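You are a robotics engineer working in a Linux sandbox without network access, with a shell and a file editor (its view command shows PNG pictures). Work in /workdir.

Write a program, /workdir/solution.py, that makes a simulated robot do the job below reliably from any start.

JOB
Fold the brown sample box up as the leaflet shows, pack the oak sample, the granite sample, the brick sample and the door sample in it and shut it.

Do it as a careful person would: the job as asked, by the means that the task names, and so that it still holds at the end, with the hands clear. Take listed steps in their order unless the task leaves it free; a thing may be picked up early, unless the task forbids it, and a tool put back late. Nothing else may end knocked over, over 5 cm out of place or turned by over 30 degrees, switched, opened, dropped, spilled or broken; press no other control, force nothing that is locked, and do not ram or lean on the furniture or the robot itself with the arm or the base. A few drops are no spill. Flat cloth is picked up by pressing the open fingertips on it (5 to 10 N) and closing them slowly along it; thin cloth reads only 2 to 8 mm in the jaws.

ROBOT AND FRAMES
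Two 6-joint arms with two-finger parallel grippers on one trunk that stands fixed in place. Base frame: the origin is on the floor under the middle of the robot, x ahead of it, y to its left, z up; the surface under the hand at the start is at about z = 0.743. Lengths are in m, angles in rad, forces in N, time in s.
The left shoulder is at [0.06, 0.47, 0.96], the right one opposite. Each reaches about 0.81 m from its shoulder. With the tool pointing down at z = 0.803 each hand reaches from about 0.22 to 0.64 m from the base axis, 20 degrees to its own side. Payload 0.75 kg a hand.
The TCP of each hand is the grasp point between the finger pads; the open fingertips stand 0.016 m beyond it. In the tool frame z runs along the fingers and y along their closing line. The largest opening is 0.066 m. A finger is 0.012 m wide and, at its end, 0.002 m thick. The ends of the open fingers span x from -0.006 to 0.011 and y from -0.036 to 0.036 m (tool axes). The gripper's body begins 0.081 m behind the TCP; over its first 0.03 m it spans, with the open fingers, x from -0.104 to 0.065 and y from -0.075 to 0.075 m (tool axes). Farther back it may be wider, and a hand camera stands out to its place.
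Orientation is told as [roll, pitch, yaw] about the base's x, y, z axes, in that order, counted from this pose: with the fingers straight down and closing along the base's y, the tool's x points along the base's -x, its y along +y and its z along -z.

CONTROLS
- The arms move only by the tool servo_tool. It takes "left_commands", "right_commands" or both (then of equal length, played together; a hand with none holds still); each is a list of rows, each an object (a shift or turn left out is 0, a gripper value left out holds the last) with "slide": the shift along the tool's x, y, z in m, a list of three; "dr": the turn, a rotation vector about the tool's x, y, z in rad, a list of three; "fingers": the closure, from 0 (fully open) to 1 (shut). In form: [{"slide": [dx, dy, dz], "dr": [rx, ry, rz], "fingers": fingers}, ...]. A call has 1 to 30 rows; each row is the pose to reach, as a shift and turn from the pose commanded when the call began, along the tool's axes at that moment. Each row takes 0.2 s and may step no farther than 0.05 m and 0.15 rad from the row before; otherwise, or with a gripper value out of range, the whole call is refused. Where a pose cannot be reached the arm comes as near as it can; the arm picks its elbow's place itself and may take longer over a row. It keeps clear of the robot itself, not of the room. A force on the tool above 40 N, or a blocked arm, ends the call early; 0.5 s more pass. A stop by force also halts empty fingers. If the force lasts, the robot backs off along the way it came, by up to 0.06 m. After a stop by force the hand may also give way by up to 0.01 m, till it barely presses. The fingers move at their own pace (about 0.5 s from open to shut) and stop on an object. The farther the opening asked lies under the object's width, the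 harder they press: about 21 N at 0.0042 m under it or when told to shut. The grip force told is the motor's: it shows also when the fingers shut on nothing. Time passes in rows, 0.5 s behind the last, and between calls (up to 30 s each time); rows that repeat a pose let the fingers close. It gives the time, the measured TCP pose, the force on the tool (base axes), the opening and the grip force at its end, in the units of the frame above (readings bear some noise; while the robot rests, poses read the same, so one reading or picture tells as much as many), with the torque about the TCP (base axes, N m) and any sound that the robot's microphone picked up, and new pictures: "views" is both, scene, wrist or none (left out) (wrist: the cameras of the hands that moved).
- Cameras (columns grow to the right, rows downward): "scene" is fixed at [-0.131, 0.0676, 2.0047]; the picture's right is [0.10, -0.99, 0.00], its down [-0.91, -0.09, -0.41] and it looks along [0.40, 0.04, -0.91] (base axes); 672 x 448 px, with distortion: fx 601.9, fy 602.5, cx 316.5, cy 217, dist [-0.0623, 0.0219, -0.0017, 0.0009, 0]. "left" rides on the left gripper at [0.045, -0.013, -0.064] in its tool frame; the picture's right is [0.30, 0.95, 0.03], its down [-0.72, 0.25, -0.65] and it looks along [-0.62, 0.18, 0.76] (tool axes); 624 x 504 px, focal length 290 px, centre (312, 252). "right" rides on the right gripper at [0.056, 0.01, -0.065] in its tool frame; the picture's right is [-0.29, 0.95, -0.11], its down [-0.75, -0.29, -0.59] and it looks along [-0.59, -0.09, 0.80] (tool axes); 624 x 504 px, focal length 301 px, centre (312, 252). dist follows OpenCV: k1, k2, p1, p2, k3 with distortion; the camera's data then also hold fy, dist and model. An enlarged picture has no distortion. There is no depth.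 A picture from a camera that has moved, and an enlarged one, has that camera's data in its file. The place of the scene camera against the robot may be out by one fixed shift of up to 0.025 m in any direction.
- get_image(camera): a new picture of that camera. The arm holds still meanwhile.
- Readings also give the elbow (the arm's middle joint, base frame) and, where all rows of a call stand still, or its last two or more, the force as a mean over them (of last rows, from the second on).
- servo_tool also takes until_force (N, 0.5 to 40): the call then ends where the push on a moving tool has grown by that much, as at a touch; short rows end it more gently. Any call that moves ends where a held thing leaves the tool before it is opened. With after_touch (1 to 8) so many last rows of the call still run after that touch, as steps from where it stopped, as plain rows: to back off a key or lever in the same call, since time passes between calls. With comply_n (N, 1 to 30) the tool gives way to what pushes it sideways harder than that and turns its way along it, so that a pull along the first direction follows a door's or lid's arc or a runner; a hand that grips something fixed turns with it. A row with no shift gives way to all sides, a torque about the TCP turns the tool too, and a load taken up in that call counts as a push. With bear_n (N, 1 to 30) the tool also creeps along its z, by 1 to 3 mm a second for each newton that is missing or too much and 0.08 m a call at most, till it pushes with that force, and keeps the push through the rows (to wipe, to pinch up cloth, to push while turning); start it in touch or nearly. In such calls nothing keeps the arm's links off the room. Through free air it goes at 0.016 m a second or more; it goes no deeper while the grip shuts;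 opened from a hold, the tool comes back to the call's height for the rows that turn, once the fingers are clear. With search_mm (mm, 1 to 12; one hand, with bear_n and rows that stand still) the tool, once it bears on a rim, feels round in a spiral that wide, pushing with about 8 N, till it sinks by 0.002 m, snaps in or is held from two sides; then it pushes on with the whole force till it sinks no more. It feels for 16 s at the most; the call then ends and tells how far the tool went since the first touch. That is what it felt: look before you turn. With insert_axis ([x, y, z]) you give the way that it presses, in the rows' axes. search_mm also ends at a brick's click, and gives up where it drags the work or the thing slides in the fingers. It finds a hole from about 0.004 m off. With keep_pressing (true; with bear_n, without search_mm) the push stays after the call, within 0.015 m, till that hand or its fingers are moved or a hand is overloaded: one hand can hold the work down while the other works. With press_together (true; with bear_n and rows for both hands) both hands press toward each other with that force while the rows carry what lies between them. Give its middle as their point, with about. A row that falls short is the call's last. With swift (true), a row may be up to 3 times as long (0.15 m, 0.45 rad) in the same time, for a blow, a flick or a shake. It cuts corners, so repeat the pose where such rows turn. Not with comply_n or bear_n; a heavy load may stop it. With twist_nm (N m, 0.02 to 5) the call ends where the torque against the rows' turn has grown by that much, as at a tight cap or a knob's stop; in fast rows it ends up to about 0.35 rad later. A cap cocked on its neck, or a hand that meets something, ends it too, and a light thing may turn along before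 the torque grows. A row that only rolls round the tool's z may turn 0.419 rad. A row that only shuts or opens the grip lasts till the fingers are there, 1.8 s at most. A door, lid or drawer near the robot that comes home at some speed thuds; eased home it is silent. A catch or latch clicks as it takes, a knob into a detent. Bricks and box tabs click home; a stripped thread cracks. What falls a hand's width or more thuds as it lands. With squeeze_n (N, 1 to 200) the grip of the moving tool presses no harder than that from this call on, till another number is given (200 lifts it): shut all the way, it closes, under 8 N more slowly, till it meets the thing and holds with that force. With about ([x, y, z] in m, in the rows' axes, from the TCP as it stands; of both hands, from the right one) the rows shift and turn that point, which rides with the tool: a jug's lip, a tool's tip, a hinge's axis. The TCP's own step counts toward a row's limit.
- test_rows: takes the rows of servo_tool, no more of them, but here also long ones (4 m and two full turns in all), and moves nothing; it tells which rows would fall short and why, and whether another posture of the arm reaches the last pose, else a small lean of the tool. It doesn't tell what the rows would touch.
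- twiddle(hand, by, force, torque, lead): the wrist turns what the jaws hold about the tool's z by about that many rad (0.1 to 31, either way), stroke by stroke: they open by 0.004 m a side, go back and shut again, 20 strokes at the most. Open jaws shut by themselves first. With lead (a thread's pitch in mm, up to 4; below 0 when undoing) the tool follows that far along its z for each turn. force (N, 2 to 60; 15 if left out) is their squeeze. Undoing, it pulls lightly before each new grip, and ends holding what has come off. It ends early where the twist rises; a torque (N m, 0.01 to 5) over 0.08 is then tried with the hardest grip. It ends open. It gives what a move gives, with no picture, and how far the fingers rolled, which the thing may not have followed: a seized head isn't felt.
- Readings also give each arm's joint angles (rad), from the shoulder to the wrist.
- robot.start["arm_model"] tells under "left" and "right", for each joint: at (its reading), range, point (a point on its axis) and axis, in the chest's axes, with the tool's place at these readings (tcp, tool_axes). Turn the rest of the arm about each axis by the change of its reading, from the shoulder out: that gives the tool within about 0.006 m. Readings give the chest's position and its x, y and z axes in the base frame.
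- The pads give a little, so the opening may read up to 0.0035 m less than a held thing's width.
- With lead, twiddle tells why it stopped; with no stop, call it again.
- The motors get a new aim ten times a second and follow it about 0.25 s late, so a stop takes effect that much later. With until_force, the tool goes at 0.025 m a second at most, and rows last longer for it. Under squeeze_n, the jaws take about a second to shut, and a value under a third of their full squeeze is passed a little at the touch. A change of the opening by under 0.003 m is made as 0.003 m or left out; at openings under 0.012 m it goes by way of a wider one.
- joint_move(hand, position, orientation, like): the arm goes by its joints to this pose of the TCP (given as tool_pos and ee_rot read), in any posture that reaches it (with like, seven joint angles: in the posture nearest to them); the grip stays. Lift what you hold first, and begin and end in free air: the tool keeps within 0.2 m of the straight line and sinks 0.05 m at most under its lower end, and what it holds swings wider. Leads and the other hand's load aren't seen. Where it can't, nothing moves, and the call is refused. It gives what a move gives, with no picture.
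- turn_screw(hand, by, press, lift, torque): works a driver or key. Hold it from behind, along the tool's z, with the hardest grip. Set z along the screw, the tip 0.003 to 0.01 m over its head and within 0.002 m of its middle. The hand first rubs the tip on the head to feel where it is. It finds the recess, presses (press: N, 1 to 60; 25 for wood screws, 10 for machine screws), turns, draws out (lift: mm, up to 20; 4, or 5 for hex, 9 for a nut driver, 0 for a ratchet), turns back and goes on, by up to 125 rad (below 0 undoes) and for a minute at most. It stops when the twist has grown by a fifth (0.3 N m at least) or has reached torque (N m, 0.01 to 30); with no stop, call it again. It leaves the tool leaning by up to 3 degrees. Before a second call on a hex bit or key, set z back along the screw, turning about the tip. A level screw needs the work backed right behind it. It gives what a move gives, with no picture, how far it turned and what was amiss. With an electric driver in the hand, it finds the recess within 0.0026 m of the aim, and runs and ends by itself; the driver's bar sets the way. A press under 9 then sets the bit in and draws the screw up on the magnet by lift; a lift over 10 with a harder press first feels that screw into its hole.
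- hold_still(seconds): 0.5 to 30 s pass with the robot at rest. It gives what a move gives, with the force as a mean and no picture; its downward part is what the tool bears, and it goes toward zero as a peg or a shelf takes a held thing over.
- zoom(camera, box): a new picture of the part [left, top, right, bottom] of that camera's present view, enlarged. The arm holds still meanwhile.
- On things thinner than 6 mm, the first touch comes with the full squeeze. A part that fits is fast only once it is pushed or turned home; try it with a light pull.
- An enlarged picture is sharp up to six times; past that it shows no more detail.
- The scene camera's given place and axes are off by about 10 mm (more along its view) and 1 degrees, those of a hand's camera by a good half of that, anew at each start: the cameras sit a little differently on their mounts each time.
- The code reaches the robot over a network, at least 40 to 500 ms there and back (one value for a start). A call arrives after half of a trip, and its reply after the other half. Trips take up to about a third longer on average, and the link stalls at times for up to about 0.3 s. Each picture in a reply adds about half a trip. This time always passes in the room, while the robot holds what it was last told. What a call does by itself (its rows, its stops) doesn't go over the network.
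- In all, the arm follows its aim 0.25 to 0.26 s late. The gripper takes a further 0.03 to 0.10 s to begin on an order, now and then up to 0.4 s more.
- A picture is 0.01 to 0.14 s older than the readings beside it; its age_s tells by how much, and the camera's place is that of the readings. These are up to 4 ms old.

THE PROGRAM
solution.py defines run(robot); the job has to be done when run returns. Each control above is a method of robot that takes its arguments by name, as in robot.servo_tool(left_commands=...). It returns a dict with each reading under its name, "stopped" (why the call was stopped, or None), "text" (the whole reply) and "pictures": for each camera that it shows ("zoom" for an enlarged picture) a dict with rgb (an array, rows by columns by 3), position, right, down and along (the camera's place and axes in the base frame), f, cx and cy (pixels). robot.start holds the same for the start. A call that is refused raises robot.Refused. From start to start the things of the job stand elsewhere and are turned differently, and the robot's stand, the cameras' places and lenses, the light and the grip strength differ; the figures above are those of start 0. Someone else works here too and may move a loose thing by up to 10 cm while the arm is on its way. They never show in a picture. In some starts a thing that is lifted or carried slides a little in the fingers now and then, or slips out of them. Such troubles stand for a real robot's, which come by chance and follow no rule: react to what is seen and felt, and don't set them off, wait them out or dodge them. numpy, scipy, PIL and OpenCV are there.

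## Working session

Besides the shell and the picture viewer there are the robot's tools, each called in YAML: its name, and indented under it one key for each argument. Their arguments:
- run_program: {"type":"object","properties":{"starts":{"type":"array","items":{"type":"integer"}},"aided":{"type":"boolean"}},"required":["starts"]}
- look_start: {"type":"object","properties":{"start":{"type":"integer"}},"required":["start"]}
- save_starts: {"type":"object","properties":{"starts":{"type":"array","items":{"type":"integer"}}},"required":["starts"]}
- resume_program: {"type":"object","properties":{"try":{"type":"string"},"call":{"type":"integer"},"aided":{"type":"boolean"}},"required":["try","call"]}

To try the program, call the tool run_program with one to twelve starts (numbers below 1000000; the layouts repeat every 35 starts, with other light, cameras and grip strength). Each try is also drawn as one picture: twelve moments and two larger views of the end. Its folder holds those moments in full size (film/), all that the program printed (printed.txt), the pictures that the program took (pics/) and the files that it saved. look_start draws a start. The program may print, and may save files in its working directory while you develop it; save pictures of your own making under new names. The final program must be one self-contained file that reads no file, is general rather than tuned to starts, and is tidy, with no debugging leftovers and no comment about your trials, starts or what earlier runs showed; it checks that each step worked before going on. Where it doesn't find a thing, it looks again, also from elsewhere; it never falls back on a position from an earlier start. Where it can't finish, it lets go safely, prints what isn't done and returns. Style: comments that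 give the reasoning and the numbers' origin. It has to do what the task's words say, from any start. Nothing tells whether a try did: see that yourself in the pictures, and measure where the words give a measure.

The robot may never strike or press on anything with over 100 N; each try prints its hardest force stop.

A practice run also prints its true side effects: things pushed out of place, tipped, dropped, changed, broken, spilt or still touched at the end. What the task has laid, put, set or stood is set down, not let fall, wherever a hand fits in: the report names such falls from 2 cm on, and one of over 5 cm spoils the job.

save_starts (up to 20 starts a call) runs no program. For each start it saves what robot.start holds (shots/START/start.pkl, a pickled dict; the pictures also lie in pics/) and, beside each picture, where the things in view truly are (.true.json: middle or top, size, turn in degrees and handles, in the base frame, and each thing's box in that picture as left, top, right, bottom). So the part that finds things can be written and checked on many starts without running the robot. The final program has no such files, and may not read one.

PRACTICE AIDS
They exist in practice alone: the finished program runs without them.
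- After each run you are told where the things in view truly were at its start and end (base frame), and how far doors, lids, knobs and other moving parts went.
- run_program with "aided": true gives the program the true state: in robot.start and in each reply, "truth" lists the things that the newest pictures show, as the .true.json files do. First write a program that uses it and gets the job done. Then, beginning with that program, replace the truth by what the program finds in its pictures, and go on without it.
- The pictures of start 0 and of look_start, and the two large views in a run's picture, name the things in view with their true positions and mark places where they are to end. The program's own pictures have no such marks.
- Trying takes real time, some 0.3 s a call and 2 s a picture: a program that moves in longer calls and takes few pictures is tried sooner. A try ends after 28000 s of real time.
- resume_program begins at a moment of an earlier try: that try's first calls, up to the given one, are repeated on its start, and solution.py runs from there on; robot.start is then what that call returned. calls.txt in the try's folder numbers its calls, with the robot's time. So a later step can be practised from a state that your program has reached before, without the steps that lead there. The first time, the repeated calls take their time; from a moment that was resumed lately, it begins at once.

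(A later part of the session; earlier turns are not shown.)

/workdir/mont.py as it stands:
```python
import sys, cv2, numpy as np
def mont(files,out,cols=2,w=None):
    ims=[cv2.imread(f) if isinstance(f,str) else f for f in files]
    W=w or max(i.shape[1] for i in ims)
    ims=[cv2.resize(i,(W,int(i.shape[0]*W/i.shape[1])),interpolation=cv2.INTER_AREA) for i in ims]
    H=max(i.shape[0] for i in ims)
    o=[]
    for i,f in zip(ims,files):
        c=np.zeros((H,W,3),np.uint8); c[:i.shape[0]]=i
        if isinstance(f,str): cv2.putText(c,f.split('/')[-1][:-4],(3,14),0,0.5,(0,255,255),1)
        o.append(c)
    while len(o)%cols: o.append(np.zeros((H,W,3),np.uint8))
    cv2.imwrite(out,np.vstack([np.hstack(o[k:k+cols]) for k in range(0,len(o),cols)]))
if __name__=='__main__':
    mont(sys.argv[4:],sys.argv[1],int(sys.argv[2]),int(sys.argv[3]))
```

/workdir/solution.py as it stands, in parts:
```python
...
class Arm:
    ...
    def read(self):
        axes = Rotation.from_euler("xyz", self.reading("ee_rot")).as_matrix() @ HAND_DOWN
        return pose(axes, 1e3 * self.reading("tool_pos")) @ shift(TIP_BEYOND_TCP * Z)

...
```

```bash
cd /workdir && cp tmp/sol_114.py solution.py; sed -n '/fold_flap near/,$p' runs/115_start215/log.txt | cut -c1-135 | sed 's/^[0-9]* [0-9]*s *//' | head -110
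```

```text
fold_flap near side 85 88 147
pry_up near side
choose [380. 300.  32.] 0 -1 lee 1
slide_to [380. 300.  32.]
in_place 0.73
look 377 303 31.9 (d4,-2,-0 t0) n366 0.93 F6
choose [377. 303.  32.] 0 -1 lee 1
spy t-3.6 F [-0. -4. 27.] sh 1.1 o65.5 g0 [[59.1, -2.1], [-6.3, 1.8]] ls 0.7 box [0. 0. 0.] 0
spy t-2.2 F [ 0. -3. 26.] sh -1.1 o65.9 g0 [[59.5, -1.8], [-6.3, 1.2]] ls 0.7 box [0. 0. 0.] 0
spy t-2.2 F [ 1. -2. 22.] sh -1.1 o61.1 g12 [[55.5, -1.1], [-5.6, 1.3]] ls 1.0 box [ 1.  1. -0.] 0
spy t-0.7 F [-0. -3. 29.] sh -1.1 o61.1 g12 [[55.1, 0.2], [-6.0, 1.3]] ls 2.5 box [ 1.  1. -0.] 0
spy t1.3 F [ 1. -6. 27.] sh -1.2 o61.1 g12 [[55.1, 2.3], [-6.0, 1.4]] ls 4.8 box [ 1.  1. -0.] 0
spy t3.3 F [ 1. -4. 27.] sh -1.3 o60.9 g11 [[54.9, 4.5], [-5.9, 1.4]] ls 7.0 box [ 1.  1. -0.] 0
spy t5.3 F [ 1. -4. 24.] sh -1.3 o60.9 g12 [[55.1, 6.6], [-5.6, 1.6]] ls 9.2 box [ 1.  1. -0.] 0
spy t7.3 F [ 2. -5. 26.] sh -1.3 o60.9 g12 [[54.7, 8.6], [-5.8, 1.4]] ls 11.3 box [ 1.  1. -0.] 0
spy t9.3 F [ 2. -5. 26.] sh -1.3 o60.7 g11 [[54.3, 10.3], [-5.8, 1.3]] ls 13.3 box [ 1.  1. -0.] 0
spy t12.8 F [ 4. -9. 30.] sh -1.3 o60.5 g10 [[53.4, 14.2], [-5.8, 1.7]] ls 17.1 box [ 1.  1. -0.] 0
spy t18.0 F [ 2. -6. 25.] sh -1.1 o50.4 g0 [[47.2, 16.6], [-0.9, 1.6]] ls 1.6 box [-4.  0. -0.] 0
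hangs False 0.94(120) 0.38(31) t0
look 386 306 31.7 (d4,-1,-0 t0) ls=3/4 n370 0.92 F32
pry_up near side
choose [386. 306.  32.] 0 -1 lee -2
choose [390. 306.  26.] 0 -1 lee 4
slide_to [389.9 306.1  25.7]
in_place 0.65
look 391 305 26.7 (d4,-2,-0 t0) rbe=-6/-7 n362 0.89 F6
choose [391. 305.  27.] 0 -1 lee 2
spy t-3.6 F [ 0. -2. 18.] sh 1.0 o65.5 g0 [[60.3, -2.0], [-5.1, 1.8]] ls 3.9 box [0. 0. 0.] 0
spy t-2.2 F [ 2. -3. 28.] sh -1.2 o65.9 g0 [[60.7, -1.5], [-5.2, 1.4]] ls 3.9 box [0. 0. 0.] 0
spy t-2.2 F [ 1. -3. 29.] sh -1.1 o59.4 g13 [[54.9, -1.0], [-4.4, 1.3]] ls 4.0 box [ 1. -0.  0.] 0
spy t-0.7 F [ 1. -5. 25.] sh -1.1 o59.2 g14 [[54.7, 0.3], [-4.5, 1.3]] ls 5.4 box [ 1. -0.  0.] 0
spy t1.3 F [ 2. -4. 24.] sh -1.2 o59.2 g14 [[54.9, 2.4], [-4.3, 1.4]] ls 7.6 box [ 1. -0.  0.] 0
spy t3.3 F [ 2. -5. 25.] sh -1.2 o59.0 g12 [[54.6, 4.5], [-4.3, 1.5]] ls 9.8 box [ 1. -0.  0.] 0
spy t5.3 F [ 4. -6. 28.] sh -1.2 o59.0 g13 [[54.3, 6.4], [-4.5, 1.3]] ls 12.0 box [ 1. -0.  0.] 0
spy t7.3 F [ 3. -6. 26.] sh -1.3 o58.8 g13 [[54.0, 8.5], [-4.4, 1.5]] ls 14.2 box [ 1. -0.  0.] 0
spy t9.3 F [ 3. -5. 25.] sh -1.3 o58.8 g12 [[53.7, 10.7], [-4.4, 1.8]] ls 16.2 box [ 1.  0. -0.] 0
spy t12.8 F [ 5. -8. 30.] sh -1.3 o58.6 g12 [[53.0, 13.8], [-4.3, 1.7]] ls 19.9 box [ 1.  0. -0.] 0
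spy t18.0 F [ 4. -8. 27.] sh -1.3 o58.2 g12 [[51.4, 18.8], [-4.3, 1.9]] ls 25.3 box [ 1.  0. -0.] 0
spy t23.2 F [ 4. -5. 25.] sh -1.3 o57.8 g10 [[49.3, 23.8], [-4.2, 2.0]] ls 31.1 box [ 1.  0. -0.] 0
spy t28.4 F [ 2. -5. 24.] sh -1.2 o56.5 g8 [[47.2, 27.8], [-3.0, 1.9]] ls 36.0 box [ 1.  0. -0.] 0
spy t33.6 F [ 3. -5. 25.] sh -1.1 o56.1 g6 [[44.4, 32.1], [-3.0, 2.0]] ls 41.4 box [ 1.  0. -0.] 0
spy t38.8 F [ 4. -6. 24.] sh -1.1 o51.4 g4 [[39.9, 34.3], [-0.7, 2.8]] ls 41.3 box [-2.  0. -0.] 0
hangs False 0.99(98) 0.47(35) t0
look 396 308 27.1 (d5,-1,-1 t0) ls=18/19 rbe=-8/-7 n369 0.90 F31
pry_up near side
choose [396. 308.  27.] 0 -1 lee -2
spy t-3.6 F [ 1. -2. 26.] sh 1.1 o65.5 g0 [[60.0, -2.0], [-5.4, 2.0]] ls 19.3 box [0. 0. 0.] 0
spy t-2.2 F [ 1. -3. 24.] sh -1.2 o65.5 g0 [[60.5, -1.4], [-4.9, 1.3]] ls 19.3 box [0. 0. 0.] 0
spy t-2.2 F [ 1. -4. 23.] sh -0.9 o55.9 g8 [[51.8, -0.7], [-4.0, 1.5]] ls 19.4 box [ 1.  0. -0.] 0
spy t-0.7 F [ 3. -6. 27.] sh -1.1 o55.9 g8 [[51.8, 0.5], [-4.1, 1.5]] ls 21.0 box [ 1.  0. -0.] 0
spy t1.3 F [ 3. -6. 27.] sh -1.2 o55.6 g8 [[51.6, 2.5], [-4.0, 1.4]] ls 23.4 box [ 1.  0. -0.] 0
spy t3.3 F [ 2. -4. 25.] sh -1.2 o55.4 g7 [[51.5, 4.4], [-3.9, 1.5]] ls 25.5 box [ 1.  0. -0.] 0
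spy t5.3 F [ 2. -4. 23.] sh -1.3 o55.2 g7 [[51.1, 6.0], [-3.9, 1.5]] ls 27.6 box [ 1.  0. -0.] 0
spy t7.3 F [ 3. -5. 26.] sh -1.3 o55.0 g7 [[50.7, 7.7], [-4.0, 1.4]] ls 29.8 box [ 1.  0. -0.] 0
spy t9.3 F [ 5. -6. 31.] sh -1.3 o54.8 g6 [[50.2, 9.8], [-4.0, 1.7]] ls 32.1 box [ 1.  0. -0.] 0
spy t12.8 F [ 3. -5. 28.] sh -1.2 o54.6 g5 [[49.4, 13.4], [-4.0, 1.9]] ls 36.1 box [ 1.  0. -0.] 0
spy t18.0 F [ 4. -6. 27.] sh -1.3 o54.0 g4 [[48.1, 17.5], [-3.6, 1.9]] ls 41.7 box [ 1.  0. -0.] 0
spy t23.2 F [ 3. -6. 25.] sh -1.4 o53.3 g3 [[45.5, 22.0], [-3.9, 1.8]] ls 47.6 box [ 1.  0. -0.] 0
hangs False 0.94(111) 0.47(38) t0
look 398 306 27.3 (d5,-2,-1 t0) ls=20/22 rfe=-9/-3 rbe=-6/-7 n368 0.90 F32
bend near side 146.7
choose [398. 306.  27.] 0 1 lee -3
choose [394. 306.  23.] 0 1 lee 5
slide_to [393.8 306.5  23.3]
in_place 0.60
look 394 305 24.4 (d5,-2,-1 t0) n384 0.90 F5
choose [394. 305.  24.] 0 1 lee 3
look 395 309 24.7 (d6,-2,-0 t0) ls=84/86 lfe=-6/-7 lbe=-7/-7 n378 0.86 F16
bend near side 147
choose [365. 300.  16.] 0 1 lee 14
slide_to [365. 300.  16.]
look 368 301 16.7 (d5,-2,-0 t0) n381 0.90 F5
choose [368. 301.  17.] 0 1 lee 13
look 369 301 17.2 (d5,-2,-1 t0) lfe=-10/-10 lbe=-9/-10 n395 0.88 F15
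DONE 369 301 17.2 (d5,-2,-1 t0)
real 781s cpu 53s
```

```bash
cd /workdir && cmp solution.py tmp/sol_114.py && echo "solution.py is the version of the 12 tries"; head -32 solution.py; grep -n -i "open(\|/workdir\|truth\|pickle\|imwrite\|trial\|TODO\|debug" solution.py; grep -n "print(" solution.py; python3 - <<'E'
import ast,re,glob
s=open('solution.py').read(); t=ast.parse(s)
names=[n.name for n in ast.walk(t) if isinstance(n,(ast.FunctionDef,ast.ClassDef))]+[(a.asname or a.name) for n in ast.walk(t) if isinstance(n,(ast.Import,ast.ImportFrom)) for a in n.names]+[x.id for n in t.body if isinstance(n,ast.Assign) for g in n.targets for x in ast.walk(g) if isinstance(x,ast.Name)]
print('unused',[n for n in set(names) if len(re.findall(r'\b'+n+r'\b',s))<2],'longest line',max(map(len,s.split('\n'))))
from mont import mont
n=lambda f:int(f.split('/')[-1].split('_')[0])
def fs(r): return sorted(glob.glob(f'runs/114_start{r}/pics/*.png'),key=n)
out=[]
for r in (216,217):
    F=fs(r); k=[i for i in range(len(F)-3) if n(F[i])>700 and all('right' in f for f in F[i:i+3]) and 'left' in F[i-1]]
    print(r,[n(F[i]) for i in k])
    for i in k[-(1 if r==216 else 2):]: out+=[F[i-3],F[i-1],F[i],F[i+1]]
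mont(out,'tmp/o.png',4,400)
E
```

```text
solution.py is the version of the 12 tries
"""Fold the brown mailer box, pack the four samples in it and shut it.

The left hand does all the folding, in the leaflet's order, and packs; the right hand steadies the box and brings
over the samples that lie beyond the left one's reach.  Before each step the box is measured anew, by fitting a
hinged model of it to pictures of the hand camera, and is slid to where the arm has room for that step.  After
each step it is measured again, and the step is repeated if it has not worked.

Lengths are in mm and forces in N.  Joint angles are in rad, all other angles in degrees.  A pose is a 4 x 4
matrix; a hand's pose is that of the middle between its fingertips.
"""
import re
from collections import namedtuple
from contextlib import suppress
from functools import partial
from itertools import product, repeat
from types import SimpleNamespace

import cv2
import numpy as np
from numpy.linalg import inv, norm
from scipy import ndimage
from scipy.optimize import least_squares
from scipy.spatial.distance import cdist
from scipy.spatial.transform import Rotation


class Setback(Exception):
    """A step went wrong in a way that a new look and a new try may put right."""


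class NoRoom(Setback):
    """No place was found where a step can be done."""
2130:                print(f"Setback while trying to {name}: {reason}.")
2166:        print("The box is folded, packed and shut.")
2170:        print(f"Gave up, because {reason}.  Not done: {', '.join(to_do)}.")
unused ['run', '__setitem__', '__getitem__'] longest line 120
216 [892, 936]
217 [936, 961]
```

View /workdir/tmp/o.png

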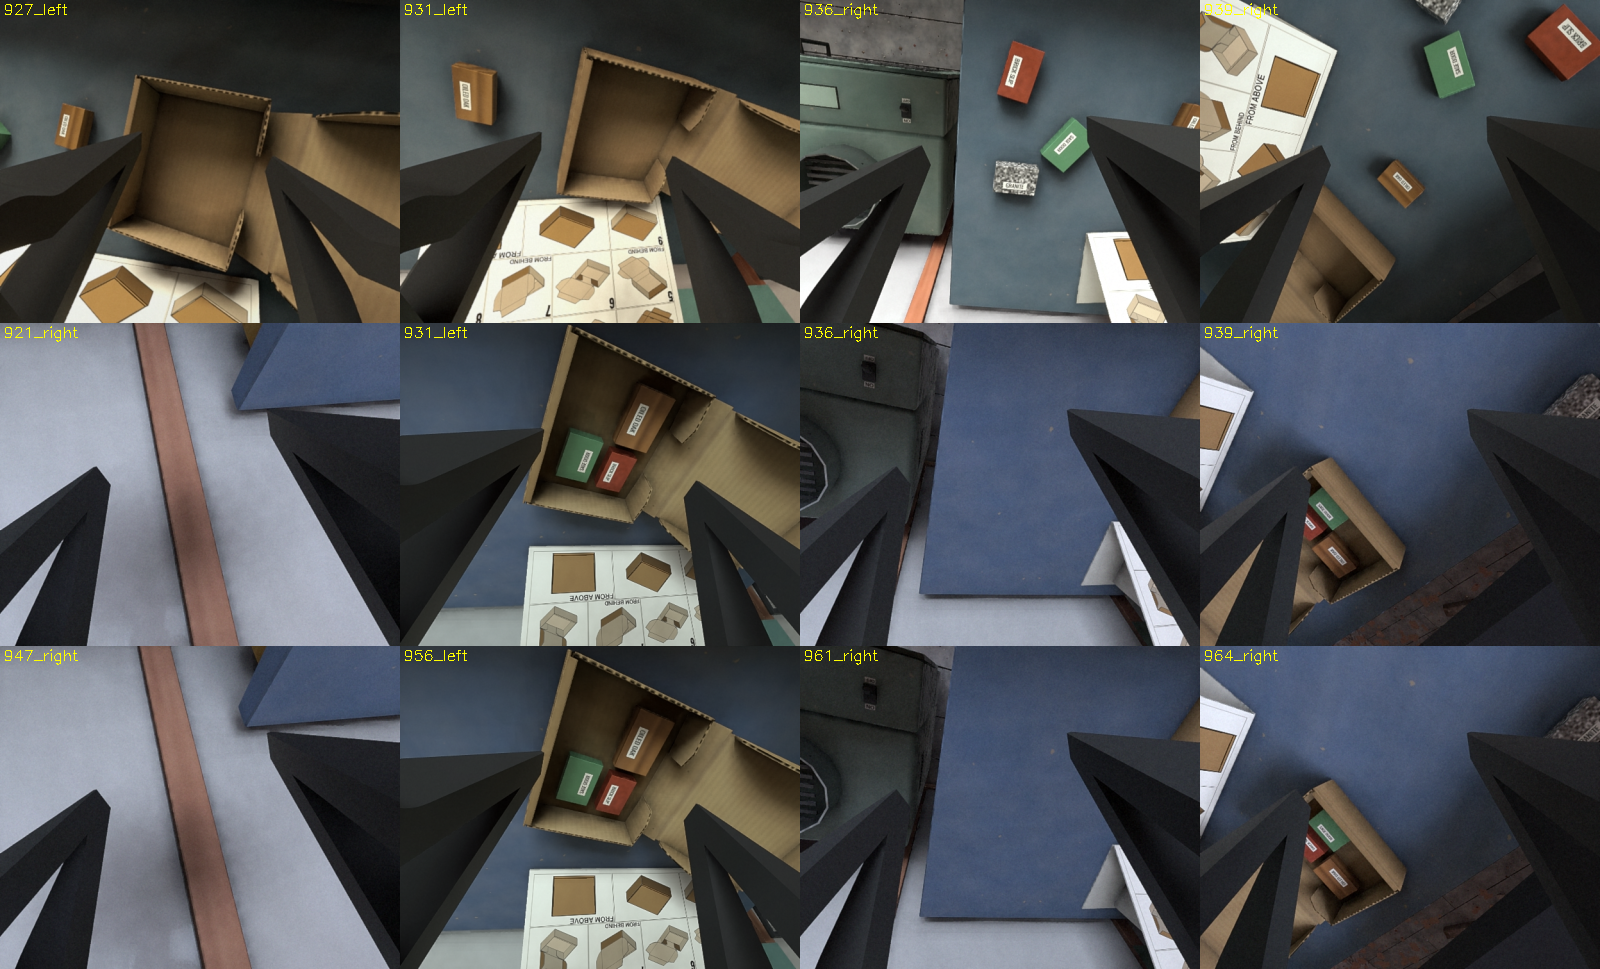

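```bash
cd /workdir && cmp solution.py tmp/sol_114.py && echo same && python3 -m py_compile solution.py && wc -l solution.py && grep -nE "^(import|from) " solution.py && grep -nE "open\(|imwrite|\.save\(|pickle|truth|np\.load" solution.py; sed -n 1,40p solution.py
```

```text
same
2170 solution.py
11:import re
12:from collections import namedtuple
13:from contextlib import suppress
14:from functools import partial
15:from itertools import product, repeat
16:from types import SimpleNamespace
18:import cv2
19:import numpy as np
20:from numpy.linalg import inv, norm
21:from scipy import ndimage
22:from scipy.optimize import least_squares
23:from scipy.spatial.distance import cdist
24:from scipy.spatial.transform import Rotation
"""Fold the brown mailer box, pack the four samples in it and shut it.

The left hand does all the folding, in the leaflet's order, and packs; the right hand steadies the box and brings
over the samples that lie beyond the left one's reach.  Before each step the box is measured anew, by fitting a
hinged model of it to pictures of the hand camera, and is slid to where the arm has room for that step.  After
each step it is measured again, and the step is repeated if it has not worked.

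Lengths are in mm and forces in N.  Joint angles are in rad, all other angles in degrees.  A pose is a 4 x 4
matrix; a hand's pose is that of the middle between its fingertips.
"""
import re
from collections import namedtuple
from contextlib import suppress
from functools import partial
from itertools import product, repeat
from types import SimpleNamespace

import cv2
import numpy as np
from numpy.linalg import inv, norm
from scipy import ndimage
from scipy.optimize import least_squares
from scipy.spatial.distance import cdist
from scipy.spatial.transform import Rotation


class Setback(Exception):
    """A step went wrong in a way that a new look and a new try may put right."""


class NoRoom(Setback):
    """No place was found where a step can be done."""


class GiveUp(Exception):
    """The job cannot go on."""


# --------------------------------------------------------------------------------------------------------- geometry
```

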